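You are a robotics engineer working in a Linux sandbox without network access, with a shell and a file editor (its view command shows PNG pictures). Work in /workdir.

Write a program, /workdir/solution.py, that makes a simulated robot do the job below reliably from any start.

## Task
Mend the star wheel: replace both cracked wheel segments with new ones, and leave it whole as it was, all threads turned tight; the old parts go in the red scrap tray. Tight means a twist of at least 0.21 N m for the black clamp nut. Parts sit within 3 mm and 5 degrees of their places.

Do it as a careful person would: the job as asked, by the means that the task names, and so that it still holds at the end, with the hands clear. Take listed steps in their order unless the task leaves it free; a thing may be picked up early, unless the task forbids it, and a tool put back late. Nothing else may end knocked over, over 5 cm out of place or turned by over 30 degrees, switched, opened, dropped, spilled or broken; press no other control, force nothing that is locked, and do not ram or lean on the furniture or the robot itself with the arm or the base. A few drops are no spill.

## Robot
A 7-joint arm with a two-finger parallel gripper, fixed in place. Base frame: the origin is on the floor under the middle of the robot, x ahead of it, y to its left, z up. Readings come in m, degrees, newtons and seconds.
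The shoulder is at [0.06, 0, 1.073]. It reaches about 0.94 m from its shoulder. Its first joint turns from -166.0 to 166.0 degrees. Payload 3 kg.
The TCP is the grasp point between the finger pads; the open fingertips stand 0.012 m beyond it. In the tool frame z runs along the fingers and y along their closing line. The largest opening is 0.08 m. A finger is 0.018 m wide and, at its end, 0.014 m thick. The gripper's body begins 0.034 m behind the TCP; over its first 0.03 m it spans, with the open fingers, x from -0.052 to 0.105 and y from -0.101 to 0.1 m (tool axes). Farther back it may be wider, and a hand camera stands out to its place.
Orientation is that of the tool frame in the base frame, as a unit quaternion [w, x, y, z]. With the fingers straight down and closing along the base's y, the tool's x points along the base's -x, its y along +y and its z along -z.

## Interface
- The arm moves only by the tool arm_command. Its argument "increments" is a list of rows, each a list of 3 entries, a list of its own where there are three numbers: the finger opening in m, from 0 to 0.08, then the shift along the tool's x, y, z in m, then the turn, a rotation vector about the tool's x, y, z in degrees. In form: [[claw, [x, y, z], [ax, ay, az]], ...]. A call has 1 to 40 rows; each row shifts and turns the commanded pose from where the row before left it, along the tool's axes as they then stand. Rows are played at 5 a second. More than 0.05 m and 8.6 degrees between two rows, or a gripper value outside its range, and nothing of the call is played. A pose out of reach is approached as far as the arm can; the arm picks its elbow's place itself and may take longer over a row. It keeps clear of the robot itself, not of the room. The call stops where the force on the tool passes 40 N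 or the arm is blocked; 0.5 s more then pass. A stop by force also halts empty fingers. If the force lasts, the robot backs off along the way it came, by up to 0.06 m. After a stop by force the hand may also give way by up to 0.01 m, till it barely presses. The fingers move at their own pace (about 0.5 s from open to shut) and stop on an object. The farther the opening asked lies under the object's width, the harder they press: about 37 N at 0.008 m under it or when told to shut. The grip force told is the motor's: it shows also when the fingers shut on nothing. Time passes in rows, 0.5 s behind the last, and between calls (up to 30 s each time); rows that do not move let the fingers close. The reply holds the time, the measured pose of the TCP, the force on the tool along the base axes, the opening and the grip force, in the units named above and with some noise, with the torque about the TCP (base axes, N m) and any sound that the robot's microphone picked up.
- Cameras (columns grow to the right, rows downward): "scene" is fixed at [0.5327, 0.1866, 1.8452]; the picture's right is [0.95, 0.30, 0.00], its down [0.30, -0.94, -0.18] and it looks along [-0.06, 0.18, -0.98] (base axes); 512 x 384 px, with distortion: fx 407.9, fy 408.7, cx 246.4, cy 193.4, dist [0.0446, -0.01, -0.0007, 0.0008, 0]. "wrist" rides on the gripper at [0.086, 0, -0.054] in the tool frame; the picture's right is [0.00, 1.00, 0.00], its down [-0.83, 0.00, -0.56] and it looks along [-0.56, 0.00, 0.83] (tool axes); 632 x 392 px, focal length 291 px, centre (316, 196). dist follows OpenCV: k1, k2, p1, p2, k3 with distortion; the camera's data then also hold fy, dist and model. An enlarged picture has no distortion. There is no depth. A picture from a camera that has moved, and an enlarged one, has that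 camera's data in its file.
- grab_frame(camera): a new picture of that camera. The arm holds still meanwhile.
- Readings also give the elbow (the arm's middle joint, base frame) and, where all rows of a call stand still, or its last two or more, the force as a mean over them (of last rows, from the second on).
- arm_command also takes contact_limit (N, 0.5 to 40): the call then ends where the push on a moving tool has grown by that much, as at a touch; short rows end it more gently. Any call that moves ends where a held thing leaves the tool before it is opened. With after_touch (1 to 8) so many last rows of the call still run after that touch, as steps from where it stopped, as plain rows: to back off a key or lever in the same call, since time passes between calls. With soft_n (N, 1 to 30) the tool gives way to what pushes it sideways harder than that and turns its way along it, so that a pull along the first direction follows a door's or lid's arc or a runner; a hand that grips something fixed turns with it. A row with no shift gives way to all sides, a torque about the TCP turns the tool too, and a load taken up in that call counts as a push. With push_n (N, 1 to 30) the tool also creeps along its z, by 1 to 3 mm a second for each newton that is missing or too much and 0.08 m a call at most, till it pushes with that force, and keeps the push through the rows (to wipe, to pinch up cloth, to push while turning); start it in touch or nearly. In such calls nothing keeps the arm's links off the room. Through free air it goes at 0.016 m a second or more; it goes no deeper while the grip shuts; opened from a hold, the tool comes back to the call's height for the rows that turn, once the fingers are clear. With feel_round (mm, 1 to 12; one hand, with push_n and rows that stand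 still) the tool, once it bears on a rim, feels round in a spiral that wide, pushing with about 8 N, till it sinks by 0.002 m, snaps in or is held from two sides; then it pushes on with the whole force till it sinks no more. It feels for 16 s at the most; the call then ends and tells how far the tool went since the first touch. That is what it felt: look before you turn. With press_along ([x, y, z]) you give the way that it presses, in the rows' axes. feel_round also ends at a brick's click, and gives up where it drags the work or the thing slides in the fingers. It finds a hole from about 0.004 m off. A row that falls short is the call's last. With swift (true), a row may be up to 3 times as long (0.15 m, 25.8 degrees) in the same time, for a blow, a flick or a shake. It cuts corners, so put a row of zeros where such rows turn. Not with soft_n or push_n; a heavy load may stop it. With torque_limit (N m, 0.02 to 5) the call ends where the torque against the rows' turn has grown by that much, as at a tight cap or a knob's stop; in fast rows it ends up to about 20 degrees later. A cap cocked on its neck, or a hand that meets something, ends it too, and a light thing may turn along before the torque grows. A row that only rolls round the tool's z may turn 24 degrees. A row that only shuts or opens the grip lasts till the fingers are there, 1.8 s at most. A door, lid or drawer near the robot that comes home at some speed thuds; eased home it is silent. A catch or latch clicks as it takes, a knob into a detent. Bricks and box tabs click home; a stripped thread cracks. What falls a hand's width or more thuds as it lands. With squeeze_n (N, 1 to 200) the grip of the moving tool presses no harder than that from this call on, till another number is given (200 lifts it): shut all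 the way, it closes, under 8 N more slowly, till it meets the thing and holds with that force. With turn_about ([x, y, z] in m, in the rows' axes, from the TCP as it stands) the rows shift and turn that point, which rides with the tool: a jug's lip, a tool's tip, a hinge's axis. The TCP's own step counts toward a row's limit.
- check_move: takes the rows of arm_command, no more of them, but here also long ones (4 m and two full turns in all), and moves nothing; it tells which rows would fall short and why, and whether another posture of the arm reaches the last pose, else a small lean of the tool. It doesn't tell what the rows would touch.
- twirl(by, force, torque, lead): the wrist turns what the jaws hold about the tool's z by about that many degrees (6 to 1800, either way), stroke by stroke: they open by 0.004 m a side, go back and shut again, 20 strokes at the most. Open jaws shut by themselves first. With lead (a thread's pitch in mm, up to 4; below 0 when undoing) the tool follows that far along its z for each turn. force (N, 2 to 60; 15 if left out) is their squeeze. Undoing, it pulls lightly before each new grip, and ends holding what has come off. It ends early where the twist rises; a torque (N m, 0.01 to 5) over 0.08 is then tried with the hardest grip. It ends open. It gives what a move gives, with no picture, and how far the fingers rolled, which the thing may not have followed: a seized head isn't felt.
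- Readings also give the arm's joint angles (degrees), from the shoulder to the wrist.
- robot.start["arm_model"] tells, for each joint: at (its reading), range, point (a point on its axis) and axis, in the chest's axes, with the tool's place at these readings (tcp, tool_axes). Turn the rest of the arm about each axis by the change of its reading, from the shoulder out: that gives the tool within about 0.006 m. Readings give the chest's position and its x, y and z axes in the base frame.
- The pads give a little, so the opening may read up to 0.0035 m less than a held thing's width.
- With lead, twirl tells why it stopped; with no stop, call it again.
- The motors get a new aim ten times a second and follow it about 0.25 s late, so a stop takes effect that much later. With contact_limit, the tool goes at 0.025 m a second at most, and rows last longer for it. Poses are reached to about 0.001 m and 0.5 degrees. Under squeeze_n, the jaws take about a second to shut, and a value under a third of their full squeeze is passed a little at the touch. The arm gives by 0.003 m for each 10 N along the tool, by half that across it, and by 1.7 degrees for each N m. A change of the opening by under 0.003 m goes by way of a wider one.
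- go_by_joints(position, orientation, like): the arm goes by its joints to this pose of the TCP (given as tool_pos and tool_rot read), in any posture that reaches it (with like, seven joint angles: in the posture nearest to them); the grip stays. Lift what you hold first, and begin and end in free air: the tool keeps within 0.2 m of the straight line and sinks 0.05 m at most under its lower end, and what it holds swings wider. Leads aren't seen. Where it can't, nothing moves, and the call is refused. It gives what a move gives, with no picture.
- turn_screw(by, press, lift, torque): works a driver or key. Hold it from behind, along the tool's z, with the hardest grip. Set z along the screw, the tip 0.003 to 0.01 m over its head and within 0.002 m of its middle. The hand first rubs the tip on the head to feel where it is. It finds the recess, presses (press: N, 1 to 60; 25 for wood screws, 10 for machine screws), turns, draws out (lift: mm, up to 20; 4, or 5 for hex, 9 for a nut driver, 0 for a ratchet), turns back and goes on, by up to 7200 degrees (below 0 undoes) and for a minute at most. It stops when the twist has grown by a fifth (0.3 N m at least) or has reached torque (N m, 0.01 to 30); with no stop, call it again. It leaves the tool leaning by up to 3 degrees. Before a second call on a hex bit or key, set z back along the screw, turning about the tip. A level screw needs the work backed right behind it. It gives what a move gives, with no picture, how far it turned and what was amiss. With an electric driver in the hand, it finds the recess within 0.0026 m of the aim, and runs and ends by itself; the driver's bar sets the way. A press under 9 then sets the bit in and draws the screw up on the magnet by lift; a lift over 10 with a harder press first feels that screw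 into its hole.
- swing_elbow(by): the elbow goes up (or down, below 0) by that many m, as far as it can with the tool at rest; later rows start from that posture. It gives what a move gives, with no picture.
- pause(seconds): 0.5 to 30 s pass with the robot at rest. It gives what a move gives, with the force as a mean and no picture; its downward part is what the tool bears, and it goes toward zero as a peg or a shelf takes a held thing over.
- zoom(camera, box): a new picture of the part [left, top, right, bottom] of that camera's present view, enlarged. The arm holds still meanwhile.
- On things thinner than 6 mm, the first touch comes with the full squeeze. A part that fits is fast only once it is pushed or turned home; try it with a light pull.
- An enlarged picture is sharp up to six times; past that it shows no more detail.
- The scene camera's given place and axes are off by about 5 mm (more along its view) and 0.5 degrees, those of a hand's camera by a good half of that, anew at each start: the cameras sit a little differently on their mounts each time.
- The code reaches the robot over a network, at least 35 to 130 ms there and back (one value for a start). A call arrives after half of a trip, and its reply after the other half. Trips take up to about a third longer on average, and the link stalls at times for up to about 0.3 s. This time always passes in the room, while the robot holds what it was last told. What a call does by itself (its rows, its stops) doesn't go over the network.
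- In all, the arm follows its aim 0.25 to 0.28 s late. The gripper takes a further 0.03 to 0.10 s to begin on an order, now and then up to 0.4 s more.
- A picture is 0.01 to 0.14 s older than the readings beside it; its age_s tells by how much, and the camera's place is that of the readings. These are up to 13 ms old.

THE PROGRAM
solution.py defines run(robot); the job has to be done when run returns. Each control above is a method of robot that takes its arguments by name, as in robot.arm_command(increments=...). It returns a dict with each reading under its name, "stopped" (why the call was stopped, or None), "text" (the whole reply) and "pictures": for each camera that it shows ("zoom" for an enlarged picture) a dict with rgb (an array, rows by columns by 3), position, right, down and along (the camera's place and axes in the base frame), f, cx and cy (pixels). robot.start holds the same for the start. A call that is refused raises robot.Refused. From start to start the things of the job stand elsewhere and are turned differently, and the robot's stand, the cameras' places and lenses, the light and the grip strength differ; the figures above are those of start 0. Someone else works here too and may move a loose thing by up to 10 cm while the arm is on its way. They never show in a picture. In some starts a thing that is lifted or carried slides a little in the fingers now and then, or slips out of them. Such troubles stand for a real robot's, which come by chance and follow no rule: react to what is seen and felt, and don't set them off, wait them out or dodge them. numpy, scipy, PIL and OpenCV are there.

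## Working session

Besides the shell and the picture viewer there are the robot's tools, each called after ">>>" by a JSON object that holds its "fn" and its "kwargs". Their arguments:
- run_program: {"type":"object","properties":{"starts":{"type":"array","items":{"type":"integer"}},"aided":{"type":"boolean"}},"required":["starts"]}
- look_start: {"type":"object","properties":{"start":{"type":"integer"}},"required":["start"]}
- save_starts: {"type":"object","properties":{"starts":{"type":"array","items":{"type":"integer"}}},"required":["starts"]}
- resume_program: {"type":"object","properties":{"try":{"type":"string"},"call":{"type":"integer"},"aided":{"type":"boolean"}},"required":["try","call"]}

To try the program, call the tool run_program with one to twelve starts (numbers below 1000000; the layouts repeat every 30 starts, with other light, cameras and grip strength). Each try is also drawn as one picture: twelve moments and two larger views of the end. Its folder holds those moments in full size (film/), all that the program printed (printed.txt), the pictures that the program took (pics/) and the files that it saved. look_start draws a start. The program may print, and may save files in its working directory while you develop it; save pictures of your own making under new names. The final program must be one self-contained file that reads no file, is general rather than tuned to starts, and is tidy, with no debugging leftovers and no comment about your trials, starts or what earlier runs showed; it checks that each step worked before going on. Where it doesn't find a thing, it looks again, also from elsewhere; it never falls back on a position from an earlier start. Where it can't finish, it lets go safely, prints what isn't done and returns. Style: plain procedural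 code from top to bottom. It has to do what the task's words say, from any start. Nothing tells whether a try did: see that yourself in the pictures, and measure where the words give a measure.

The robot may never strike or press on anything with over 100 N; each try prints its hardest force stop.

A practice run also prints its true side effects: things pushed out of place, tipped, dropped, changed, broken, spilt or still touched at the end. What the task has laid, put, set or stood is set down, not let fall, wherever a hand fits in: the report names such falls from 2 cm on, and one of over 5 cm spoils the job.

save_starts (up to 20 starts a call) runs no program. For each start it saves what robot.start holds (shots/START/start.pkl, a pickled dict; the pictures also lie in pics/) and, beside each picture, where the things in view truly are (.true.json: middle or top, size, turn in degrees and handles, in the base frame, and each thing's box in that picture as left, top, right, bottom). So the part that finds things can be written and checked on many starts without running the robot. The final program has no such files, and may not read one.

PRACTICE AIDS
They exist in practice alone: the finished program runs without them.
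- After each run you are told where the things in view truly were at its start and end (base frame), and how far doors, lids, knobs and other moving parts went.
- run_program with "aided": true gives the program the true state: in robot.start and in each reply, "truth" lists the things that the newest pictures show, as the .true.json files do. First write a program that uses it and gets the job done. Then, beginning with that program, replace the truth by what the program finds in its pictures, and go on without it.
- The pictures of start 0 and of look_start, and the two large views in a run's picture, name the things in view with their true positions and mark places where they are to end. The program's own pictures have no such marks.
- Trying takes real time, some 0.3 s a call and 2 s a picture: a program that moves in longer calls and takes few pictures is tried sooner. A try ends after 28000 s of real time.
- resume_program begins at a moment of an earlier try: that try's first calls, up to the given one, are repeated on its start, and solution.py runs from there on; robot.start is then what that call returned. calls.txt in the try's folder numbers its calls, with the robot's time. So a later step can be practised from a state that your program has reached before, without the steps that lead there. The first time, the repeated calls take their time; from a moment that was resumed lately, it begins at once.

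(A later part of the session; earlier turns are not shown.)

```bash
cd /workdir && cat src/c_vision.py src/d_survey.py
```

```text
# ---------------------------------------------------------------- seeing

def camera_pose(picture):
    pose = shift(*picture["position"])
    axes = np.column_stack([picture["right"], picture["down"], picture["along"]])
    pose[:3, :3] = Rotation.from_matrix(axes).as_matrix()
    return pose


def make_view(picture, on_hand):
    return SimpleNamespace(
        rgb=np.asarray(picture["rgb"], np.float32),
        focal=np.array([picture["f"], picture.get("fy", picture["f"])]),
        centre=np.array([picture["cx"], picture["cy"]]) - 0.5,
        dist=picture.get("dist", [0] * 5), fixed=camera_pose(picture),
        hand=tool() if on_hand else None, opening=arm.reading["width"])


def look(camera="wrist"):
    return make_view(arm.robot.grab_frame(camera=camera)["pictures"][camera], camera == "wrist")


def eye(view):
    return view.fixed if view.hand is None else view.hand @ arm.mount


def pixels(view, points):
    """Where points given in the camera's frame fall in its picture."""
    k1, k2, p1, p2, k3 = view.dist
    x, y = np.moveaxis(points[..., :2] / np.maximum(points[..., 2:], 0.002), -1, 0)
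    r2 = np.minimum(x * x + y * y, 2.0)
    gain = 1 + r2 * (k1 + r2 * (k2 + r2 * k3))
    return view.centre + view.focal * np.stack([x * gain + 2 * p1 * x * y + p2 * (r2 + 2 * x * x),
                                                y * gain + 2 * p2 * x * y + p1 * (r2 + 2 * y * y)], -1)


def project(view, points):
    return pixels(view, apply(inv(eye(view)), points))


def sample(image, spots, outside=0.0):
    return map_coordinates(image, [spots[..., 1], spots[..., 0]], order=1, cval=outside)


def hull_mask(view, bodies):
    """0 for the pixels in or right beside the hulls of these sets of points, else 1."""
    free = np.ones(view.rgb.shape[:2], np.float32)
    for body in bodies:
        local = apply(inv(eye(view)), body)
        local = local[local[:, 2] > 0.01]
        if len(local) > 2:
            cv2.fillConvexPoly(free, cv2.convexHull(pixels(view, local).round().astype(np.int32)), 0)
    return cv2.erode(free, np.ones((7, 7)))


def uncovered(view, things, level=0.0):
    """1 for the pixels covered neither by the fingers nor by what of these things tops the level."""
    bodies = [apply(thing.pose, solid.points) for thing in things for solid in SOLIDS[thing.kind]]
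    bodies = [body for body in bodies if body[:, 2].max() > level + 0.002]
    if view.hand is not None:
        bodies += [apply(view.hand, finger) for finger in fingers(view.opening)]
    return hull_mask(view, bodies)


def is_blue(rgb):
    return rgb[..., 2] - rgb[..., 0] > 0.33 * (rgb[..., 2] + rgb[..., 0] + 10)


def is_red(rgb):
    return rgb[..., 0] - rgb[..., 1] > 0.15 * (rgb[..., 0] + rgb[..., 1] + 10)


def is_black(rgb):
    return rgb.max(-1) < 0.55 * np.percentile(rgb.max(-1), 70)


def is_dark_spot(rgb):
    return rgb[..., 0] < 0.8 * cv2.medianBlur(rgb[..., 0].astype(np.uint8), 31)


# For each kind: the face that its colour fills, that colour, and the turns worth trying.
PATTERNS = {
    "segment": (segment_face, is_blue, range(0, 360, 6)),
    "plate": (hole_face, is_dark_spot, range(0, 120, 4)),
    "nut": (disc(0.016), is_black, [0]),
    "tray": (tray_face, is_red, range(0, 90, 5)),
}


def votes(views, colour, points, things=()):
    """From 1 where the views show this colour at the points to -1 where they don't; 0 if hidden."""
    total = seen = 0
    for view in views:
        spots, free = project(view, points), uncovered(view, things)
        total = total + sample(np.where(colour(view.rgb), free, -free), spots)
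        seen = seen + sample(free, spots)
    return total / np.maximum(seen, 1)


def grid(half_x, half_y, cell):
    xs, ys = (cell * np.arange(-round(half / cell), round(half / cell) + 1) for half in (half_x, half_y))
    return np.stack(np.meshgrid(xs, ys, [0.0], indexing="ij"), -1)[:, :, 0]


def match(chart, inside, around):
    """How well a pattern fits at each cell: coloured inside and not coloured around."""
    means = [cv2.filter2D(chart.astype(np.float32), -1, (mask / mask.sum()).astype(np.float32),
                          borderType=cv2.BORDER_CONSTANT) for mask in (inside, around)]
    return np.minimum(means[0], -means[1])


def candidates(kind, views, level, things):
    """Rough poses of the things of a kind that lie flat at this height, the likeliest first."""
    face, colour, yaws = PATTERNS[kind]
    cell, reach, margin = (0.005, 0.2, 0.02) if kind == "tray" else (0.0025, 0.12, 0.011)
    floor = at_height(world.wheel, level)
    cells = grid(0.45, 0.7, cell) + [0.1, 0, 0]
    body = OUTLINES[kind]
    height = body.high if kind == "plate" else (body.low + body.high) / 2
    chart = votes(views, colour, apply(raised(floor, height), cells), things)
    patch = grid(reach, reach, cell)
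    scores = []
    for yaw in yaws:
        depth = face(apply(MIDDLES[kind] @ turn("z", -yaw), patch)[..., :2])
        scores.append(match(chart, depth < -0.001, abs(depth - margin) < 0.006))
    best, turns = np.max(scores, 0), np.argmax(scores, 0)
    poses = []
    while best.max() > 0.2 and len(poses) < 8:
        peak = np.unravel_index(best.argmax(), best.shape)
        poses.append(floor @ shift(*cells[peak]) @ turn("z", yaws[turns[peak]]) @ inv(MIDDLES[kind]))
        best[norm(cells - cells[peak], axis=-1) < 0.025] = 0
    return poses


def contrast(kind, rgb):
    """A grey picture in which this kind of thing is bright, and the least step that counts."""
    if kind == "nut":
        image, least = -np.log(rgb.max(-1) + 15), 0.1
    elif kind == "plate":
        image, least = rgb[..., 0], 5
    elif kind == "tray":
        image, least = rgb[..., 0] - rgb[..., 1], 15
    else:
        image, least = rgb[..., 2] - rgb[..., 0], 15
    return cv2.GaussianBlur(image, (0, 0), 0.8), least


def find_edges(kind, view, to_camera, free, span):
    """Look across the thing's expected outline, span pixels each way, for its real edge.

    Gives the outline's points, their edge pixels, the edges' normals, and how many were in sight.
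    """
    body, camera = OUTLINES[kind], inv(to_camera)[:3, 3]
    facing = ((camera[:2] - body.outline) * body.normals).sum(1) > 0
    bore = norm(body.outline, axis=1) < 0.008
    points = np.c_[body.outline, np.where(facing & ~bore & (kind != "plate"), body.low, body.high)]
    normals = np.c_[body.normals, np.zeros(len(points))]
    spots = pixels(view, apply(to_camera, points))
    tangent = pixels(view, apply(to_camera, points + 0.0005 * np.cross([0, 0, 1], normals))) - spots
    across = tangent[:, ::-1] * [1, -1] / np.maximum(norm(tangent, axis=1, keepdims=True), 1e-9)
    beside = points + 0.0015 * normals
    across *= np.sign(((pixels(view, apply(to_camera, beside)) - spots) * across).sum(1))[:, None]

    sight = (camera - beside) / norm(camera - beside, axis=1, keepdims=True)
    rays = beside + np.arange(0.002, 0.08, 0.003)[:, None, None] * sight
    in_sight = sample(free, spots) > 0.9
    for solid in SOLIDS["plate"][1:] if kind == "plate" else [body]:
        in_sight &= bore | (solid_distance(solid, rays).min(0) > 0)

    image, least = contrast(kind, view.rgb)
    offsets = np.arange(-span - 1.5, span + 1.6, 0.5)
    probes = spots[:, None] + offsets[:, None] * across[:, None]
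    profile = sample(image, probes, np.nan)
    steps = np.nan_to_num(profile[:, :-4] - profile[:, 4:]) * (sample(free, probes[:, 2:-2]) > 0.9)
    either_way = norm(body.outline, axis=1) > 0.06 if kind == "plate" else bore
    steps[either_way] = abs(steps[either_way])
    peak = steps.argmax(1)
    found = in_sight & (steps.max(1) > least) & (peak > 0) & (peak < steps.shape[1] - 1)
    before, top, after = (steps[found, peak[found] + k] for k in (-1, 0, 1))
    offset = offsets[peak[found] + 2] + 0.25 * (before - after) / np.minimum(before - 2 * top + after, -1e-6)
    return points[found], spots[found] + offset[:, None] * across[found], across[found], in_sight.sum()


def fit_outline(kind, views, to_camera, leeway, spans, things=(), level=0.0):
    """Fit the numbers that to_camera(numbers, view) takes, so that the outline meets its edges.

    Gives the numbers, the share of the outline in sight that met an edge, and that many points.
    """
    leeway = np.array(leeway)
    numbers = np.zeros(len(leeway))
    masks = [uncovered(view, things, level) for view in views]
    for span in spans:
        edges = [find_edges(kind, view, to_camera(numbers, view), free, span)
                 for view, free in zip(views, masks)]

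        def misses(trial):
            return np.concatenate([((pixels(view, apply(to_camera(trial, view), points)) - spots) * across).sum(1)
                                   for view, (points, spots, across, _) in zip(views, edges)])

        numbers = least_squares(lambda trial: np.r_[misses(trial), 0.3 * trial / leeway], numbers,
                                loss="cauchy", f_scale=max(0.4, span / 6), x_scale=leeway).x
    met = (abs(misses(numbers)) < (2.5 if kind == "tray" else 1.2)).sum()
    return numbers, met / max(1, sum(edge[3] for edge in edges)), met


def is_sure(kind, share, count):
    return share > 0.55 and count > 0.2 * len(OUTLINES[kind].outline)


def refine(kind, views, pose, things):
    """The exact pose of a thing that lies flat near this pose, and its support: 0 if not there."""
    pivot = MIDDLES[kind]

    def moved(numbers):
        return pose @ pivot @ twist([*numbers[:2], 0, 0, 0, numbers[2]]) @ inv(pivot)

    numbers, share, count = fit_outline(kind, views, lambda numbers, view: inv(eye(view)) @ moved(numbers),
                                        [0.01, 0.01, 0.1], (10, 6, 3, 2), things, middle(kind, pose)[2])
    dbg("refine", kind, round(share, 2), count, numbers)
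    return moved(numbers), share * count * is_sure(kind, share, count)


def detect(kind, views, things):
    """The poses of the things of a kind on the bench, other than these things."""
    fits = [refine(kind, views, pose @ turn("z", spin), things) for spin in ((0, 90) if kind == "tray" else (0,))
            for pose in candidates(kind, views, bench_height(), things)]
    poses = []
    for pose, support in sorted(fits, key=lambda fit: -fit[1]):
        apart = 0.025 if kind == "nut" else 0.055
        if support and all(norm(middle(kind, pose) - middle(kind, other)) > apart for other in poses):
            poses.append(pose)
    return poses


def check_in_hand(part):
    """Look how the held part sits between the fingers now. False if that can't be made out."""
    view = look()
    alike = [thing for thing in others(part) if thing.kind == part.kind]
    leeway = [0.004, 0.0005, 0.004] + ([0.002, 0.03, 0.002] if part.kind == "nut" else [0.02, 0.1, 0.05])
    for spans in ((6, 3, 2), (24, 16, 10, 6, 3, 2)):
        numbers, share, count = fit_outline(
            part.kind, [view], lambda numbers, _: inv(arm.mount) @ twist(numbers) @ part.in_hand,
            leeway, spans, alike)
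        dbg("in hand", part.kind, round(share, 2), count, numbers[:3] * 1000, np.degrees(numbers[3:]))
        if is_sure(part.kind, share, count):
            part.in_hand = twist(numbers) @ part.in_hand
            return True
    return False


# ---------------------------------------------------------------- finding the work

def spot_wheel(views):
    """The rough place of the blue ring with its grey middle, or None."""
    cells = grid(0.65, 0.95, 0.006) + [0.4, 0, 0]
    radius = norm(grid(0.17, 0.17, 0.006), axis=-1)
    ring, around = abs(radius - 0.093) < 0.012, (radius < 0.072) | (abs(radius - 0.146) < 0.012)
    best, place = 0.3, None
    for height in np.arange(0.6, 1.0, 0.01):
        scores = [match(votes([view], is_blue, cells + [0, 0, height]), ring, around) for view in views]
        score = np.maximum(scores, 0).sum(0)
        if score.max() > best:
            best, place = score.max(), cells[np.unravel_index(score.argmax(), score.shape)] + [0, 0, height]
    return None if place is None else shift(*place - [0, 0, SEGMENT_THICKNESS])


def ring_points(wheel, radii, angles, height):
    radii, angles = np.meshgrid(radii, np.radians(angles))
    return apply(wheel, np.stack([radii * np.cos(angles), radii * np.sin(angles), 0 * radii + height], -1))


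def approach_wheel():
    """Bring the hand over the wheel, looking from other places if it is hidden."""
    start = arm.aim
    for swing in (0, 30, -30, 60, -60):
        if swing:
            move(shift(*SHOULDER) @ turn("z", swing) @ shift(*-SHOULDER) @ start)
        wheel = spot_wheel([look("scene"), look()])
        if wheel is None:
            continue
        move(shift(*wheel[:2, 3], start[2, 3]) @ turn("z", azimuth(wheel)) @ shift(-0.1) @ DOWN)
        views = [look("scene"), look()]
        wheel = spot_wheel(views)
        if wheel is None:
            continue
        angles = np.arange(360)
        teeth = votes(views[1:], is_blue, ring_points(wheel, [0.12], angles, SEGMENT_THICKNESS))[:, 0]
        wheel = wheel @ turn("z", np.degrees(np.angle(-teeth @ np.exp(12j * np.radians(angles)))) / 12)

        def moved(numbers):
            return wheel @ twist([*numbers[:3], 0, 0, numbers[3]])

        numbers, share, count = fit_outline(
            "wheel", views[1:], lambda numbers, view: inv(eye(view)) @ moved(numbers),
            [0.01, 0.01, 0.02, 0.1], (12, 8, 5, 3))
        if is_sure("wheel", share, count):
            return moved(numbers)
    raise RuntimeError("the wheel was not found")


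def measure_wheel():
    """Look at the wheel from all sides; that fixes both it and the hand camera's mount."""
    wheel = approach_wheel()
    over = shift(*wheel[:3, 3]) @ turn("z", azimuth(wheel))
    views = []
    for yaw, roll, height in ((-85, 0, 0.15), (0, 25, 0.15), (0, -25, 0.15), (0, 0, 0.24),
                              (90, 0, 0.15), (175, 0, 0.15)):
        goal = over @ turn("z", yaw) @ turn("x", roll) @ shift(-0.02, 0, height) @ DOWN
        if play([(0.08, pose) for pose in line(arm.aim, goal) + [goal] * 2]):
            views.append(look())

    def to_camera(numbers, view):
        return inv(eye(view) @ twist(numbers[4:])) @ wheel @ twist([*numbers[:3], 0, 0, numbers[3]])

    numbers, share, _ = fit_outline("wheel", views, to_camera,
                                    [0.01] * 3 + [0.05] + [0.004] * 3 + [0.006] * 3, (16, 10, 6, 3, 2))
    if len(views) < 4 or share < 0.6:
        raise RuntimeError("the wheel could not be measured")
    arm.mount = arm.mount @ twist(numbers[4:])
    wheel = wheel @ twist([*numbers[:3], 0, 0, numbers[3]])

    def seam_darkness(yaw):
        points = ring_points(wheel, np.arange(0.085, 0.125, 0.002), yaw + 45 + np.array(SLOT_ANGLES), SEGMENT_THICKNESS)
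        return sum(np.nanmean(sample(cv2.morphologyEx(view.rgb[..., 2], cv2.MORPH_BLACKHAT, np.ones((7, 7))),
                                     project(view, points), np.nan)) for view in views)

    def nut_darkness(yaw):
        return votes(views, is_black, ring_points(wheel, [0.036, 0.052], yaw + np.array(STUD_ANGLES), 0.04)).mean()

    seams = max((0, 30, 60), key=seam_darkness)
    world.wheel = wheel @ turn("z", max(seams + np.array(SLOT_ANGLES), key=nut_darkness))
    return views


def slot_pose(angle):
    return world.wheel @ turn("z", angle)


def plate_seat():
    return raised(world.wheel, SEGMENT_THICKNESS)


def nut_seat(angle):
    return world.wheel @ turn("z", angle) @ shift(STUD_CIRCLE, 0, SEGMENT_THICKNESS + PLATE_THICKNESS)


def is_cracked(views, pose):
    """Whether the segment at this pose bears the red dot of a cracked one."""
    points = ring_points(pose, np.arange(0.085, 0.128, 0.002), np.arange(-40, 41), SEGMENT_THICKNESS)
    return (votes(views, is_red, points[segment_face(apply(inv(pose), points)[..., :2]) < -0.002]) > 0.3).sum() > 12


def find_leaflet(views):
    """The pose of the lower edge of the pale sheet that leans back behind the wheel."""
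    slope = np.array([LEAFLET_DEPTH, 0, LEAFLET_HEIGHT]) / np.hypot(LEAFLET_DEPTH, LEAFLET_HEIGHT)
    foot = [(y, 0.0, 0, 1) for y in np.linspace(-0.2, 0.2, 21)]
    sides = [(side * LEAFLET_WIDTH / 2, up, -side, 0) for side in (-1, 1) for up in np.linspace(0.02, 0.2, 7)]
    y, up, inward_y, inward_up = np.array(foot + sides).T
    border = np.outer(y, [0, 1, 0]) + np.outer(up, slope)
    inward = np.outer(inward_y, [0, 1, 0]) + np.outer(inward_up, slope)
    warmths = [cv2.dilate(cv2.GaussianBlur((view.rgb[..., 0] + 10) / (view.rgb[..., 2] + 10), (0, 0), 1.5), None)
               for view in views]
    masks = [uncovered(view, [thing for thing in world.things if thing.kind != "leaflet"]) for view in views]

    def scores(poses, width):
        total = 0
        for view, warmth, free in zip(views, warmths, masks):
            inner, outer = (project(view, np.array([apply(pose, border + side * width * inward) for pose in poses]))
                            for side in (1, -1))
            step = np.clip(sample(warmth, inner) - sample(warmth, outer), -0.08, 0.08)
            total = total + (step * sample(free, inner) * sample(free, outer)).mean(1)
        return total

    pose = world.wheel @ shift(0.25, 0, BENCH)
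    for spread, yaws, width in ((grid(0.18, 0.3, 0.012), range(-24, 25, 4), 0.012),
                                (grid(0.02, 0.02, 0.004), range(-5, 6), 0.005)):
        turns = [turn("z", yaw) for yaw in yaws]
        poses = [pose @ shift(*offset) @ swing for offset in spread.reshape(-1, 3) for swing in turns]
        marks = scores(poses, width)
        pose = poses[marks.argmax()]
    dbg("leaflet", marks.max())
    return pose if marks.max() > 0.03 else None


# Places over the bench to look from: away from the robot, to the left, and the camera's heading.
VIEWPOINTS = [(-0.13, 0.3, 0), (-0.13, 0, 0), (-0.13, -0.3, 0), (0.08, 0, 90), (0.1, 0.25, -90),
              (0, 0.3, 90), (0.08, 0, -90), (0.05, 0.3, 180), (0.05, 0, 180), (0, -0.3, -90),
              (0.05, -0.3, 180), (-0.13, 0.5, 0), (-0.1, -0.2, 90), (-0.1, 0.2, -90)]


def viewpoints():
    hands = [world.wheel @ shift(x, y, BENCH + 0.33) @ turn("z", yaw) @ DOWN for x, y, yaw in VIEWPOINTS]
    return [hand for hand in hands if in_reach(hand)]


def look_from(hand):
    if not travel(hand):
        raise RuntimeError("the arm was stopped on its way")
    return look()


def survey_bench():
    """Find the leaflet, the tray and the two new segments."""
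    views, leaflet, spares = [], None, []
    for hand in viewpoints():
        views.append(look_from(hand))
        if len(views) < 3:
            continue
        if leaflet is None:
            leaflet = find_leaflet(views)
            if leaflet is not None:
                add_thing("leaflet", leaflet)
        if world.tray is None:
            for pose in detect("tray", views, world.things)[:1]:
                world.tray = add_thing("tray", pose)
        spares = [pose for pose in detect("segment", views, world.things) if not is_cracked(views, pose)]
        if leaflet is not None and world.tray and len(spares) >= 2:
            break
    if not world.tray or len(spares) < 2:
        raise RuntimeError("the tray and two new segments were not all found")
    return [add_thing("segment", pose, name="new segment") for pose in spares[:2]]


def find_again(thing):
    """Search the bench for a thing that is not where it was, starting near that place."""
    print(f"Looking for the {thing.name}.")
    last = middle(thing.kind, thing.pose)
    views = []
    for hand in sorted(viewpoints(), key=lambda hand: norm((hand @ shift(-0.05))[:2, 3] - last[:2])):
        views = views[-2:] + [look_from(hand)]
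        poses = detect(thing.kind, views, others(thing))
        if poses:
            thing.pose = min(poses, key=lambda pose: norm(middle(thing.kind, pose) - last))
            thing.place = "bench"
            return
    raise RuntimeError(f"the {thing.name} was not found again")


def confirm(thing):
    """Look from here whether the thing lies where it should, and note its exact pose."""
    pose, support = refine(thing.kind, [look()], thing.pose, others(thing))
    if support:
        thing.pose = pose
    return bool(support)
```

```bash
cd /workdir && cat src/e_handling.py src/f_job.py
```

```text
# ---------------------------------------------------------------- picking up and setting down

HOVER = 0.075


def list_grasps(holds, spins, plain_spins):
    """Hand poses in a part's frame, the best first; only plain ones are fit for assembly."""
    grasps = []
    for tilt in (0, 10, -10, 20, -20, 30, -30, 40, -40):
        height = 0.003 + 0.012 * np.cos(np.radians(tilt)) + 0.009 * abs(np.sin(np.radians(tilt)))
        for pose, width, slack, rank in holds:
            for spin in spins:
                grasps.append(SimpleNamespace(
                    pose=pose @ turn("z", spin) @ shift(z=height) @ DOWN @ turn("y", tilt), width=width,
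                    opening=width + slack + 0.0001 * abs(tilt), rank=rank + abs(tilt) / 5,
                    plain=rank < 2 and not tilt and spin in plain_spins))
    return sorted(grasps, key=lambda grasp: grasp.rank)


ACROSS = shift(0.0816) @ turn("z", 90)
GRASPS = {
    "segment": list_grasps(
        [(turn("z", angle) @ ACROSS, 0.050, 0.008, abs(angle) / 30) for angle in (0, 30, -30)]
        + [(turn("z", angle) @ shift(0.120), 0.0315, 0.010, 4) for angle in (15, -15)]
        + [(turn("z", side * 45) @ shift(0.120, -side * 0.008), 0.0155, 0.012, 5) for side in (1, -1)],
        (0, 180), (0, 180)),
    "plate": list_grasps([(shift(z=0.030), 0.018, 0.020, 0)], range(0, 360, 30), STUD_ANGLES),
    "nut": list_grasps([(shift(z=0.003), 0.029, 0.014, 0)], range(0, 360, 30), range(360)),
}


def backed(hand, by):
    return hand @ shift(z=-by)


def can_reach(part, pose, grasp):
    """Whether the open hand can come down to this grasp with the part at this pose."""
    hand = pose @ grasp.pose
    hands = [backed(hand, by) for by in (0, 0.02, 0.045, HOVER)] + [raised(backed(hand, HOVER), 0.05)]
    return (all(map(in_reach, hands))
            and hand_room(hands, grasp.opening, others(part), [make_thing(part.kind, pose)]) > 0)


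def way_out(part, grasp):
    """The least sideways shift after which the part can be lifted straight up, or None."""
    things = others(part)
    hand = raised(part.pose @ grasp.pose, 0.004)

    def load_room(hands):
        return distance(load_points(part.kind, inv(grasp.pose), hands), things).min()

    def is_clear(hands, room):
        return all(map(in_reach, hands)) and load_room(hands) > room and hand_room(hands, grasp.width, things) > 0

    room = min(0.003, load_room([hand]) - 0.001)
    if part.place == "wheel" or is_clear([raised(hand, by) for by in np.arange(0, 0.13, 0.015)], room):
        return shift()
    headings = range(0, 360, 15)
    for length in np.arange(0.01, 0.16, 0.01):
        steps = {heading: shift(*(turn("z", heading) @ shift(length))[:3, 3]) for heading in headings}
        headings = [heading for heading in headings if is_clear([steps[heading] @ hand], room)]
        for heading in headings:
            if is_clear([raised(steps[heading] @ hand, by) for by in np.arange(0.05, 0.13, 0.015)], 0.007):
                return steps[heading]
    return None


def choose_grasp(part, wanted, shunned):
    """A wanted grasp if one is free, else any that gets the part out, with its way out."""
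    ranked = sorted(wanted, key=lambda grasp: (grasp.rank, wrist_turn(part.pose @ grasp.pose)))
    for grasp in ranked + GRASPS[part.kind]:
        if not any(grasp is bad for bad in shunned) and can_reach(part, part.pose, grasp):
            aside = way_out(part, grasp)
            if aside is not None:
                return grasp, aside
    raise RuntimeError(f"the hand can't get at the {part.name}")


def is_holding():
    return arm.held is not None and abs(arm.reading["width"] - arm.held.grasp.width) < 0.006


def take_hold(part, grasp):
    part.grasp, part.in_hand, arm.held = grasp, inv(grasp.pose), part


def let_go(part, place):
    part.pose, part.place, arm.held = tool() @ part.in_hand, place, None
    grip(part.grasp.opening)
    move(backed(arm.aim, 0.025), step=0.008)
    move(backed(arm.aim, HOVER - 0.025))


def pick_up(part, wanted):
    """Take the part in hand, by a wanted grasp where there is room for one."""
    shunned = []
    for _ in range(10):
        grasp, aside = choose_grasp(part, wanted, shunned)
        dbg("grasp", part.name, [g is grasp for g in GRASPS[part.kind]].index(True), aside[:2, 3], part.pose[:3, 3])
        grip(grasp.opening)
        planned = part.pose
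        if not travel(backed(planned @ grasp.pose, HOVER)):
            continue
        if part.place != "wheel" and not confirm(part):
            find_again(part)
            continue
        if gap(planned @ grasp.pose, part.pose @ grasp.pose)[0] > 0.004:
            continue
        hand = part.pose @ grasp.pose
        move(backed(hand, 0.03))
        settle(backed(hand, 0.03))
        if move(hand, step=0.005, contact_limit=5):
            grip(0.0)
            take_hold(part, grasp)
            if is_holding():
                if move(raised(hand, 0.004), step=0.002, contact_limit=15) and norm(aside[:3, 3]):
                    move(aside @ arm.aim, step=0.005, contact_limit=8)
                return move(raised(arm.aim, 0.035), step=0.005, contact_limit=15) and is_holding()
            arm.held = None
            grip(grasp.opening)
        elif part.place != "wheel":
            shunned.append(grasp)
        move(backed(hand, HOVER), step=0.02)
    raise RuntimeError(f"the {part.name} could not be gripped")


def carry_over(part, pose, height):
    """Carry the held part to this height over a pose and look how it sits in the hand."""
    if not travel(raised(pose @ inv(part.in_hand), height)) or not is_holding():
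        return False
    return check_in_hand(part)


def set_down(part, pose, place):
    """Lower the held part until it rests at this pose, and let go."""
    hand = pose @ inv(part.in_hand)
    steps = line(arm.aim, raised(hand, 0.04)) + line(raised(hand, 0.04), raised(hand, 0.008), 0.005)
    steps += line(raised(hand, 0.008), raised(hand, -0.008), 0.002)
    touched = not play([(0.0, step) for step in steps], contact_limit=4)
    if touched and is_holding() and tool()[2, 3] - hand[2, 3] < 0.008:
        let_go(part, place)
        return True
    move(raised(hand, 0.07), step=0.02)
    return False


def parking_poses(part):
    """Free places on the bench: the roomy, near ones first, and nuts on the tray's side."""
    size = {"nut": 0.015, "plate": 0.08, "segment": 0.05}[part.kind]
    cells = grid(0.21, 0.54, 0.015).reshape(-1, 3) + [0, 0, BENCH]
    points = apply(world.wheel, cells)
    away = norm(cells[:, :2], axis=1)
    room = np.min([distance(points + [0, 0, 0.01], others(part)), away - 0.135,
                   tray_face(apply(inv(world.tray.pose), points)[:, :2])], axis=0) - size
    to_edge = cells[:, 0] - BENCH_EDGE - size
    merit = np.minimum(room, 0.03 + size / 2) - 0.1 * away + 0.4 * np.minimum(to_edge, 0.09)
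    if part.kind == "nut":
        merit -= 0.03 * (cells[:, 1] > 0)
    for index in np.argsort(-merit):
        if room[index] > 0.015 and to_edge[index] > 0.02:
            poses = [world.wheel @ shift(*cells[index]) @ turn("z", yaw) @ inv(MIDDLES[part.kind])
                     for yaw in range(0, 360, 30)]
            yield from sorted(poses, key=lambda pose: wrist_turn(pose @ part.grasp.pose))


def is_parking_place(part, pose, wanted):
    return (can_reach(part, pose, part.grasp) and any(can_reach(part, pose, grasp) for grasp in wanted)
            and distance(body_points(part.kind, pose), others(part)).min() > 0.015)


def park(part, wanted=None):
    """Set the held part on the bench, where one of the wanted grasps can take it up again."""
    wanted = wanted or [grasp for grasp in GRASPS[part.kind] if grasp.plain]
    refused = []
    for pose in parking_poses(part):
        spot = middle(part.kind, pose)
        if any(norm(spot - bad) < 0.06 for bad in refused) or not is_parking_place(part, pose, wanted):
            continue
        carry_over(part, pose, 0.07)
        if not is_holding():
            return False
        if set_down(part, pose, "bench"):
            if not confirm(part):
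                find_again(part)
            return True
        refused.append(spot)
        if len(refused) > 3 or not is_holding():
            return False
    raise RuntimeError(f"there is no free place for the {part.name}")


def recover(part):
    """Go and find a part that has left the fingers."""
    print(f"The {part.name} slipped out.")
    arm.held = None
    part.pose = shift(*middle(part.kind, part.pose)[:2], bench_height()) @ inv(MIDDLES[part.kind])
    move(raised(arm.aim, 0.06), step=0.02)
    grip(0.08)
    find_again(part)


def bring(part, deliver, wanted=None):
    """Pick a part up and deliver it. Take a new grip or find it again as often as needed."""
    wanted = wanted or [grasp for grasp in GRASPS[part.kind] if grasp.plain]
    for _ in range(8):
        in_hand = is_holding() or pick_up(part, wanted)
        if in_hand and any(part.grasp is grasp for grasp in wanted) and deliver(part):
            return
        if is_holding():
            park(part, wanted)
        if arm.held and not is_holding():
            recover(part)
    raise RuntimeError(f"the {part.name} could not be brought to its place")


# ---------------------------------------------------------------- the nuts

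NUT_OPENING = 0.04
THREAD_LENGTH = 0.0075


def nut_hand(angle):
    """The hand on a seated nut, midway in a stroke, with the knob beside the fingers."""
    return min((nut_seat(angle) @ turn("z", spin) @ GRASPS["nut"][0].pose for spin in (0, 180)), key=wrist_turn)


def roll_from(hand, pose):
    step = inv(hand) @ pose
    return np.degrees(np.arctan2(step[1, 0], step[0, 0]))


def new_grip(hand):
    """Steps that open the fingers, swing them round the nut to this pose and shut them."""
    here = hand @ turn("z", roll_from(hand, arm.aim))
    swing = [here] + line(here, hand, swing=24) + [hand]
    return [(arm.claw, here)] + [(NUT_OPENING, pose) for pose in swing] + [(0.0, hand)]


def is_held_down(height):
    """Whether a light pull from this height has left the hand where it was."""
    return tool()[2, 3] - height < 0.0025 or arm.reading["contact_force"][2] < -3.5


def unscrew(nut, angle):
    """Undo a nut stroke by stroke until a light pull lifts it off its stud."""
    hand = nut_hand(angle)
    start = hand @ turn("z", STROKE)
    grip(NUT_OPENING)
    if not (travel(raised(start, 0.06)) and move(raised(start, 0.025)) and settle(raised(start, 0.025))
            and move(start, step=0.005, contact_limit=6)):
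        raise RuntimeError("the fingers did not get round a nut")
    for stroke in range(50):
        start = hand @ turn("z", STROKE)
        if stroke < 24:
            hand = raised(hand, THREAD_PITCH * 2 * STROKE / 360)
        end = hand @ turn("z", -STROKE)
        play(new_grip(start))
        if not play([(0.0, pose) for pose in line(start, raised(end, 0.004), swing=24)]):
            break
        if not is_held_down(hand[2, 3]):
            take_hold(nut, GRASPS["nut"][0])
            if move(raised(arm.aim, 0.045), step=0.005, contact_limit=8) or not is_holding():
                return
            arm.held = None
    raise RuntimeError("a nut did not come off")


def start_thread(nut, angle):
    """Set the held nut on its stud and turn it until the thread withstands a light pull."""
    pose = raised(nut_hand(angle) @ turn("z", -STROKE) @ inv(nut.grasp.pose), THREAD_LENGTH)
    for x, y in ((0, 0), (0, 0), (0.001, 0), (-0.001, 0)):
        carry_over(nut, pose, 0.05)
        slid, tipped = gap(nut.in_hand, inv(nut.grasp.pose))
        if not is_holding() or slid > 0.005 or tipped > 4:
            return False
        aim = shift(*pose[:3, :3] @ nut.grasp.pose[:3, :3] @ [x, y, 0]) @ pose
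        hand = aim @ inv(nut.in_hand)
        move(raised(hand, 0.008), step=0.01)
        settle(raised(hand, 0.008))
        if not move(raised(hand, -0.005), step=0.001, contact_limit=4) and is_holding():
            aim = raised(aim, tool()[2, 3] - hand[2, 3] - 0.0015)
            dbg("touch", tool()[2, 3] - hand[2, 3])
            play([(0.0, aim @ turn("z", -roll) @ inv(nut.in_hand)) for roll in range(0, 2 * STROKE + 1, 8)])
            pressed, height = arm.aim, tool()[2, 3]
            move(at_height(pressed, height + 0.004))
            if is_holding() and is_held_down(height):
                move(at_height(pressed, height))
                nut.pose, nut.place, arm.held = nut_seat(angle), "wheel", None
                grip(NUT_OPENING)
                return True
        move(raised(arm.aim, 0.055), step=0.01)
    return False


def turn_on(hand, by, swing, torque):
    """Take a new grip and turn the nut on. Gives the angle turned and whether the torque was met."""
    start = hand @ turn("z", -by / 2)
    arm.aim = tool()
    if not play(new_grip(start)):
        raise RuntimeError("the fingers met something beside a nut")
    play([(0.0, pose) for pose in line(start, hand @ turn("z", by / 2), swing=swing)], torque_limit=torque)
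    if abs(arm.reading["width"] - GRASPS["nut"][0].width) > 0.006:
        raise RuntimeError("a nut is no longer on its stud")
    return roll_from(start, tool()), "torque" in (arm.reading["stopped"] or "")


def tighten(angle):
    """Run a started nut down and turn it tight, which two fresh grips in a row have to show."""
    turned, tight = 2 * STROKE, 0
    seated = False
    for _ in range(45):
        hand = raised(nut_hand(angle), max(0, THREAD_LENGTH - turned * THREAD_PITCH / 360))
        if seated:
            roll, seated = turn_on(hand, 60, 2.5, TIGHT)
            tight = tight + 1 if seated else 0
        else:
            roll, seated = turn_on(hand, 2 * STROKE, 12, 0.12)
        turned += roll
        if tight == 2:
            break
    grip(NUT_OPENING)
    arm.aim = tool()
    move(raised(arm.aim, 0.06), step=0.02)
    dbg("turned", turned)
    if tight < 2 or turned * THREAD_PITCH / 360 < 0.8 * THREAD_LENGTH:
        raise RuntimeError("a nut did not go down tight on the plate")


# ---------------------------------------------------------------- segments and plate

def slot_grasps(segment, angle):
    """The grasps that fit at this place on the wheel: in the middle if the studs allow it."""
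    for group in (GRASPS["segment"][:2], GRASPS["segment"][2:6]):
        fitting = [grasp for grasp in group if can_reach(segment, slot_pose(angle), grasp)]
        if fitting:
            return fitting
    raise RuntimeError("the hand can't get at a segment's place")


def tray_poses(segment, grasp):
    """The free halves of the tray where this grasp can lay the segment; failing that, on top."""
    for level in (TRAY_FLOOR, TRAY_FLOOR + SEGMENT_THICKNESS):
        halves = [world.tray.pose @ turn("z", side) @ shift(-0.035, 0, level) for side in (90, -90)]
        free = [pose for pose in halves if distance(body_points("segment", pose), others(segment)).min() > -0.001]
        if free:
            return sorted((pose for pose in free if can_reach(segment, pose, grasp)),
                          key=lambda pose: gap(segment.pose, pose)[1])
    return []


def shows_tray(view):
    """Whether the picture is red where the tray should be, and nowhere else."""
    expected = hull_mask(view, [apply(world.tray.pose, OUTLINES["tray"].points)]) == 0
    wrong = ((is_red(view.rgb) != expected) * uncovered(view, others(world.tray))).mean()
    dbg("tray", wrong)
    return wrong < 0.04


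def put_in_tray(segment):
    for pose in tray_poses(segment, segment.grasp):
        carry_over(segment, pose, 0.08)
        if is_holding() and not shows_tray(look()):
            if park(segment):
                find_again(world.tray)
            return False
        if is_holding() and set_down(segment, pose, "tray"):
            return True
        if not is_holding():
            break
    return False


def scrap(segment):
    bring(segment, put_in_tray, [grasp for grasp in GRASPS["segment"] if grasp.rank < 6 and tray_poses(segment, grasp)])


def put_in_place(part, pose, nudges):
    """Lower the held part over its pins or studs; where it catches, lift it and aim anew."""
    for nudge in nudges:
        seen = carry_over(part, pose, 0.05 + world.wheel[2, 3] - pose[2, 3])
        if not (seen and is_holding()):
            return False
        hand = pose @ nudge @ inv(part.in_hand)
        move(raised(hand, 0.021), step=0.01)
        settle(raised(hand, 0.021))
        move(raised(hand, -0.005), step=0.002, contact_limit=8)
        dbg("seat", part.name, (inv(pose) @ tool() @ part.in_hand)[:3, 3] * 1000)
        if is_holding() and tool()[2, 3] - hand[2, 3] < 0.003:
            let_go(part, "wheel")
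            part.pose = pose
            return confirm(part) and is_in_place(part.kind, part.pose, pose)
        move(raised(hand, 0.05), step=0.01)
    return False


def is_in_place(kind, found, pose):
    off, turned = gap(found @ MIDDLES[kind], pose @ MIDDLES[kind])
    return off < 0.002 and (turned < 2 or kind == "nut")


def fit_segment(segment, angle):
    nudges = [shift(x, y) for x, y in ((0.0007, 0), (0.0014, 0), (0.0012, 0.001), (0.0012, -0.001), (0.0022, 0))]
    bring(segment, lambda part: put_in_place(part, slot_pose(angle), nudges), slot_grasps(segment, angle))


def put_plate_on(plate):
    pose = min((plate_seat() @ turn("z", angle) for angle in STUD_ANGLES),
               key=lambda pose: wrist_turn(pose @ plate.grasp.pose))
    nudges = [shift(x, y) for x, y in ((0, 0), (0, 0), (0.001, 0), (-0.001, 0), (0, 0.001), (0, -0.001))]
    return put_in_place(plate, pose, nudges + [turn("z", 1), turn("z", -1)])


# ---------------------------------------------------------------- the job

def inspect(old):
    """Look the finished wheel and the tray over."""
    over = shift(*world.wheel[:3, 3]) @ turn("z", azimuth(world.wheel))
    views = [look_from(over @ turn("z", yaw) @ shift(-0.02, 0, 0.17) @ DOWN) for yaw in (150, 40, -70)]
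    on_wheel = [thing for thing in world.things if thing.place == "wheel"]
    for part in on_wheel:
        cover = [thing for thing in on_wheel if thing is not part and part.kind == "segment"]
        pose, support = refine(part.kind, views, part.pose, cover)
        if not (support and is_in_place(part.kind, pose, part.pose)):
            raise RuntimeError(f"the {part.name} does not show in its place")
    if any(is_cracked(views, slot_pose(angle)) for angle in SLOT_ANGLES):
        raise RuntimeError("a cracked segment is still on the wheel")
    view = look_from(min(viewpoints(), key=lambda hand: norm((hand @ shift(-0.1))[:2, 3] - world.tray.pose[:2, 3])))
    for segment in old:
        if votes([view], is_blue, ring_points(segment.pose, [0.08], np.arange(-35, 36, 5), SEGMENT_THICKNESS)).mean() < 0:
            raise RuntimeError("a cracked segment does not show in the tray")


def mend(steps_left):
    views = measure_wheel()
    add_thing("stand", world.wheel, "fixed")
    segments = {angle: add_thing("segment", slot_pose(angle), "wheel") for angle in SLOT_ANGLES}
    plate = add_thing("plate", plate_seat(), "wheel")
    nuts = {angle: add_thing("nut", nut_seat(angle), "wheel") for angle in STUD_ANGLES}
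    slots = [angle for angle in SLOT_ANGLES if is_cracked(views, slot_pose(angle))]
    if len(slots) != 2:
        raise RuntimeError(f"{len(slots)} segments look cracked instead of two")
    spares = survey_bench()
    steps_left.pop(0)

    for angle, nut in nuts.items():
        unscrew(nut, angle)
        bring(nut, park)
    bring(plate, park)
    steps_left.pop(0)

    old = [segments[angle] for angle in slots]
    for segment in old:
        segment.name = "cracked segment"
        scrap(segment)
    steps_left.pop(0)

    spares.sort(key=lambda spare: norm(middle("segment", spare.pose) - world.wheel[:3, 3]))
    slots.sort(key=lambda angle: -norm(middle("segment", slot_pose(angle)) - middle("segment", spares[1].pose)))
    for spare, angle in zip(spares, slots):
        fit_segment(spare, angle)
    steps_left.pop(0)

    bring(plate, put_plate_on)
    for angle, nut in nuts.items():
        bring(nut, lambda part: start_thread(part, angle))
        tighten(angle)
    steps_left.pop(0)

    inspect(old)
    steps_left.pop(0)


def stand_down():
    """Set down whatever is in the hand, open it and lift it clear."""
    try:
        if is_holding():
            move(raised(arm.aim, 0.04), step=0.01, contact_limit=10)
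            park(arm.held)
    except (RuntimeError, arm.robot.Refused):
        move(at_height(arm.aim, bench_height()), step=0.004, contact_limit=4)
    grip(min(0.08, arm.reading["width"] + 0.01))
    move(raised(arm.aim, 0.08), step=0.01, contact_limit=10)


def run(robot):
    arm.robot, arm.reading, arm.claw, arm.held = robot, robot.start, 0.08, None
    arm.aim = tool()
    arm.mount = inv(arm.aim) @ camera_pose(robot.start["pictures"]["wrist"])
    world.wheel, world.tray, world.things = None, None, []
    steps_left = ["find the parts", "take off the nuts and the plate", "put the cracked segments in the tray",
                  "fit the new segments", "put the plate back and tighten the nuts", "check the result"]
    try:
        mend(steps_left)
        print("The wheel is mended, its nuts are tight and the cracked segments lie in the tray.")
    except (RuntimeError, robot.Refused) as trouble:
        print(f"Stopped because {trouble}. Not done: {'; '.join(steps_left)}.")
        stand_down()
```

```bash
cd /workdir && cat dev/t6.py && cat dev/load.py && cat dev/build.py && cat dev/ed.py && cat dev/lg.py && ls runs | tail -30 && nproc
```

```text
exec(open('/workdir/dev/load.py').read())
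def dbg(*a):
    if a[:2]==('refine','tray') and a[2]>0.7: print(a[2],np.round(a[4]*1000),end=' ')
class Stop(BaseException): pass
def unscrew(*a): raise Replay.Done()
for r in sys.argv[1:]:
    rec=replay(r,41); s=int(r.split('start')[1])
    W=world.wheel; tray=world.tray; got=[t for t in world.things if t.name=='new segment']; lf=[t for t in world.things if t.kind=='leaflet']
    sp=layout(s%30)
    lt=[t for t in world.things if t.kind=='leaflet']
    print('\n',r,'wheel',np.round(gap(W,world.wheel),4),'tray',tray and (tray.pose[:2,3]-world.tray.pose[:2,3])*1000)
import sys,pickle,json,time,glob
import numpy as np
exec(''.join(open(f).read() for f in sorted(glob.glob('/workdir/src/[a-z]_*.py'))))
np.set_printoptions(precision=3,suppress=True,linewidth=200)
def dbg(*a): print('#',*a,end=' ')
def yawof(T): return np.degrees(np.arctan2(T[1,0],T[0,0]))
def load_survey(s,run='016'):
    d=pickle.load(open(f'/workdir/runs/{run}_start{s}/survey.pkl','rb')); rec=pickle.load(open(f'/workdir/runs/{run}_start{s}/rec.pkl','rb'))
    world.wheel=d['W']; arm.mount=d['mount']; world.things=[]; arm.held=None
    add_thing('stand',world.wheel,place='fixed')
    for a in SLOT_ANGLES: add_thing('segment',slot_pose(a),place='wheel')
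    add_thing('plate',plate_seat(),place='wheel')
    for a in STUD_ANGLES: add_thing('nut',nut_seat(a),place='wheel')
    tr={}
    for _,_,r in rec:
        for t in r.get('truth',[]):
            if 'centre' in t: tr[t['name'],tuple(t['centre'])]=t
    return [SimpleNamespace(**v) for v in d['cal']],{k:SimpleNamespace(**v) for k,v in d['sweep']},list(tr.values())
def V(run,tag):
    out=[]
    for t,v in pickle.load(open(f'/workdir/runs/{run}/views.pkl','rb')):
        if t==tag:
            arm.reading=v; k=list(v['pictures'])[0]; out.append(make_view(v['pictures'][k],True))
    return out
def overlay(view,kind,pose,things=(),S=3,span=6,size=(640,480),box=None):
    tc=inv(eye(view))@pose; free=uncovered(view,things)
    P,m,n,c=find_edges(kind,view,tc,free,span)
    im=(view.rgb/255)**0.7*255*(0.75+0.25*free[...,None]); im=cv2.resize(im,None,fx=S,fy=S,interpolation=cv2.INTER_CUBIC).clip(0,255).astype(np.uint8)
    q=(pixels(view,apply(tc,P))+0.5)*S
    for a,b in zip(q,(m+0.5)*S):
        cv2.circle(im,tuple(a.astype(int).tolist()),1,(255,255,0),-1); cv2.circle(im,tuple(b.astype(int).tolist()),1,(255,0,255),-1)
    if box is None:
        q=(project(view,body_points(kind,pose)))*S; lo=np.maximum(q.min(0)-30,0).astype(int); hi=(q.max(0)+30).astype(int)
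    else: lo,hi=np.array(box[:2])*S,np.array(box[2:])*S
    im=im[lo[1]:hi[1],lo[0]:hi[0]]; k=min(size[0]/im.shape[1],size[1]/im.shape[0]); im=cv2.resize(im,None,fx=k,fy=k,interpolation=cv2.INTER_AREA)
    out=np.zeros((size[1],size[0],3),np.uint8); out[:im.shape[0],:im.shape[1]]=im[:size[1],:size[0]]; return out
def sheet(ims,c):
    while len(ims)%c: ims.append(ims[0]*0)
    cv2.imwrite('/workdir/dev/m.png',np.vstack([np.hstack(ims[k:k+c]) for k in range(0,len(ims),c)])[...,::-1])

def load_rec(run):
    rec=pickle.load(open(f'/workdir/runs/{run}/rec.pkl','rb')); return rec
def view_at(rec,n,mount=None):
    k=n
    while 'tool_pos' not in rec[k][2]: k-=1
    arm.reading=rec[k][2]; p=rec[n][2]['pictures']; c=list(p)[0]
    return make_view(p[c],c=='wrist')
class Replay:
    class Refused(Exception): pass
    class Done(BaseException): pass
    def __init__(s,rec,upto): s.rec=rec; s.n=0; s.upto=upto; s.start=rec[0][2]
    def __getattr__(s,name):
        def call(**kw):
            s.n+=1
            if s.n>s.upto: raise Replay.Done()
            assert s.rec[s.n][0]==name,(s.n,name,s.rec[s.n][0]); return s.rec[s.n][2]
        return call
def replay(run_,upto):
    rec=load_rec(run_)
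    try: run(Replay(rec,upto))
    except Replay.Done: pass
    return rec
def truth_at(rec,n):
    return [(t['name'],t.get('centre') or t.get('top'),t.get('yaw_deg',t.get('turn')),t.get('size')) for t in rec[n][2].get('truth',[])]

def true_pose(t):
    n=t['name']; c=t['centre']; y=t['yaw']
    if 'segment' in n: return shift(c[0],c[1],c[2]-0.008)@turn('z',y+90)@shift(-0.085)
    if 'plate' in n: return shift(c[0],c[1],c[2]-0.028)@turn('z',y+90)
    if 'nut' in n: return shift(c[0],c[1],c[2]-0.01)@turn('z',y+90)
    if 'tray' in n: return shift(c[0],c[1],0.74)@turn('z',y+90)
    if 'leaflet' in n: return shift(c[0],c[1],0.74)@turn('z',y+90)@shift(-0.0965)
def layout(s,stripped=True):
    tr={}
    for f in glob.glob(f'/workdir/shots/{s}/pics/*.true.json'):
        d=json.load(open(f)); d=d if isinstance(d,list) else d.get('things',d)
        for t in d:
            if 'centre' in t: tr[t['name'],tuple(t['centre'])]=t
    tr=list(tr.values()); P=true_pose([t for t in tr if 'plate' in t['name']][0])
    world.wheel=raised(P,-0.016); world.things=[]; arm.held=None
    add_thing('stand',world.wheel,'fixed')
    segs={a:add_thing('segment',slot_pose(a),'wheel') for a in ((0,270) if stripped else SLOT_ANGLES)}
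    world.tray=add_thing('tray',world.wheel@shift(0,-0.3,BENCH))
    try: LF=json.load(open('/workdir/dev/leaflets.json'))
    except FileNotFoundError: LF={}
    if str(s) in LF: add_thing('leaflet',true_pose(LF[str(s)]))
    return [add_thing('segment',true_pose(t),name='new segment') for t in tr if t['name'].startswith('blue') and t['centre'][2]<0.76]
import sys,glob,re
# build.py [clean] [x=extra.py] [replay=TRY:CALL]
a=sys.argv[1:]; s=''.join(open(f).read() for f in sorted(glob.glob('/workdir/src/[a-z]_*.py')))
if 'clean' in a:
    s=''.join(l for l in s.splitlines(True) if not l.lstrip().startswith('dbg(')).rstrip()+'\n'
else:
    for x in a:
        if x.startswith('x='): s+=open(x[2:]).read()
    rp=[x[7:].split(':') for x in a if x.startswith('replay=')]
    s+='\n_REPLAY=%r\n'%((f'/workdir/runs/{rp[0][0]}/rec.pkl',int(rp[0][1])) if rp else None,)+open('/workdir/dev/harness.py').read()
open('/workdir/solution.py','w').write(s)
def sub(f,a,b,n=1):
    import glob
    p=glob.glob('/workdir/src/'+f+'*')[0]; s=open(p).read(); assert s.count(a)>=1,(f,a); open(p,'w').write(s.replace(a,b) if n==0 else s.replace(a,b,n))
def put(f,name,new):
    """replace top-level function `name` by new text"""
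    import glob,re
    p=glob.glob('/workdir/src/'+f+'*')[0]; s=open(p).read()
    m=re.search(r'^def '+name+r'\(.*?(?=\n\n\n|\n*\Z)',s,re.S|re.M); assert m,name
    open(p,'w').write(s[:m.start()]+new.strip('\n')+s[m.end():])
import sys,re
# lg.py RUN FROM TO : compact log
L=open(f'/workdir/runs/{sys.argv[1]}/log.txt').read().split('\n'); a,b=int(sys.argv[2]),int(sys.argv[3]); n=0
for l in L:
    m=re.match(r'(\d+) ',l)
    if m: n=int(m[1])
    if a<=n<=b:
        l=re.sub(r'^(\d+) \S*?mend/',r'\1 ',l).replace("'contact_limit'",'cl').replace("'torque_limit'",'tl').replace("{'camera': 'wrist'}",'').replace(', ',',')
        l=re.sub(r"\{'squeeze_n': \d+\}|'squeeze_n': \d+,",'',l).replace('the force on the tool changed by as much as was asked; the commanded pose now lies on the r','touch'); l=re.sub(r'^(\d+) (\S+)',lambda m:m[1]+' '+'/'.join(m[2].split('/')[-3:]),l)
        print(l[:int(sys.argv[4]) if len(sys.argv)>4 else 200])
016_start22
016_start24
016_start27
016_start28
016_start7
016_start9
017_start24
017_start7
017_start9
018_start1
018_start24
018_start7
018_start9
019_start1
020_start0
020_start10
020_start2
020_start3
020_start4
020_start5
020_start6
020_start8
021_start0
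021_start10
021_start2
021_start3
021_start4
021_start5
021_start6
021_start8
2
```

```bash
cd /workdir && cat dev/harness.py; time python3 dev/t6.py 021_start4 021_start10 2>&1 | tail -8; python3 dev/build.py
```

```text
# ======== development harness ========
import pickle as _pk, time as _time, os as _os, traceback as _tb
_LOG=open('log.txt','w'); _REC=[]; _print=print
_KEYS=('clock','tool_pos','tool_rot','contact_force','ft_torque','width','grip_force','joint angles','elbow','chest position','chest axes')
def print(*a,**k):
    _print(*a,**k); _print('##',*a,file=_LOG,flush=True)
def dbg(*a):
    _print('#',*a,file=_LOG,flush=True)
np.set_printoptions(precision=4,suppress=True,linewidth=200)
class _Robot:
    def __init__(s,robot,replay):
        s.r=robot; s.Refused=robot.Refused; s.replay=replay; s.start=replay[0][2] if replay else robot.start; _REC.append(('start',{},s.start))
    def __getattr__(s,name):
        def call(**kw):
            n=len(_REC)
            if n<len(s.replay):
                assert s.replay[n][0]==name,(n,name,s.replay[n][0]); r=s.replay[n][2]
            else: r=getattr(s.r,name)(**kw)
            r=dict(r); r['pictures']=dict(r.get('pictures') or {}); _REC.append((name,kw,r))
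            who='/'.join(f.name for f in _tb.extract_stack()[:-1] if f.name not in ('<module>','run','_run','play','call','_run_code','_run_module_as_main','run_path','_run_module_code'))
            opt={k:v for k,v in kw.items() if k!='increments'}
            if 'tool_pos' in r:
                extra=[l[:110] for l in r['text'].split('\n') if not l.split(':')[0] in _KEYS and not l.startswith('joints allow') and not l.startswith('mean force')]
                _print(n,who,len(kw.get('increments',[])),opt or '','t',r['clock'],r['tool_pos'],'F',r['contact_force'],'T',r['ft_torque'][2],'w',r['width'],round(r['grip_force']),extra or '',file=_LOG,flush=True)
            else: _print(n,who,name,opt,r['text'][:80].replace('\n',' ') if name=='check_move' else '',file=_LOG,flush=True)
            return r
        return call
_run=run
def run(robot):
    replay=_pk.load(open(_REPLAY[0],'rb'))[:_REPLAY[1]+1] if _REPLAY else []
    try: _run(_Robot(robot,replay))
    finally: _pk.dump(_REC,open('rec.pkl','wb'))
0.87 [-10.   3.  -1.] 0.72 [ -5. -17.  -1.] 0.86 [-15.  -4.  85.] 
 021_start4 wheel [0.001 0.022] tray [ 2.145 -1.186]
0.87 [-9.  6. -1.] 0.87 [ -4. -19.  -1.] 0.85 [-16.  -3.  86.] 
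 021_start10 wheel [0.    0.195] tray [ 2.811 -2.591]
real	0m20.873s
user	0m20.390s
sys	0m0.885s
```

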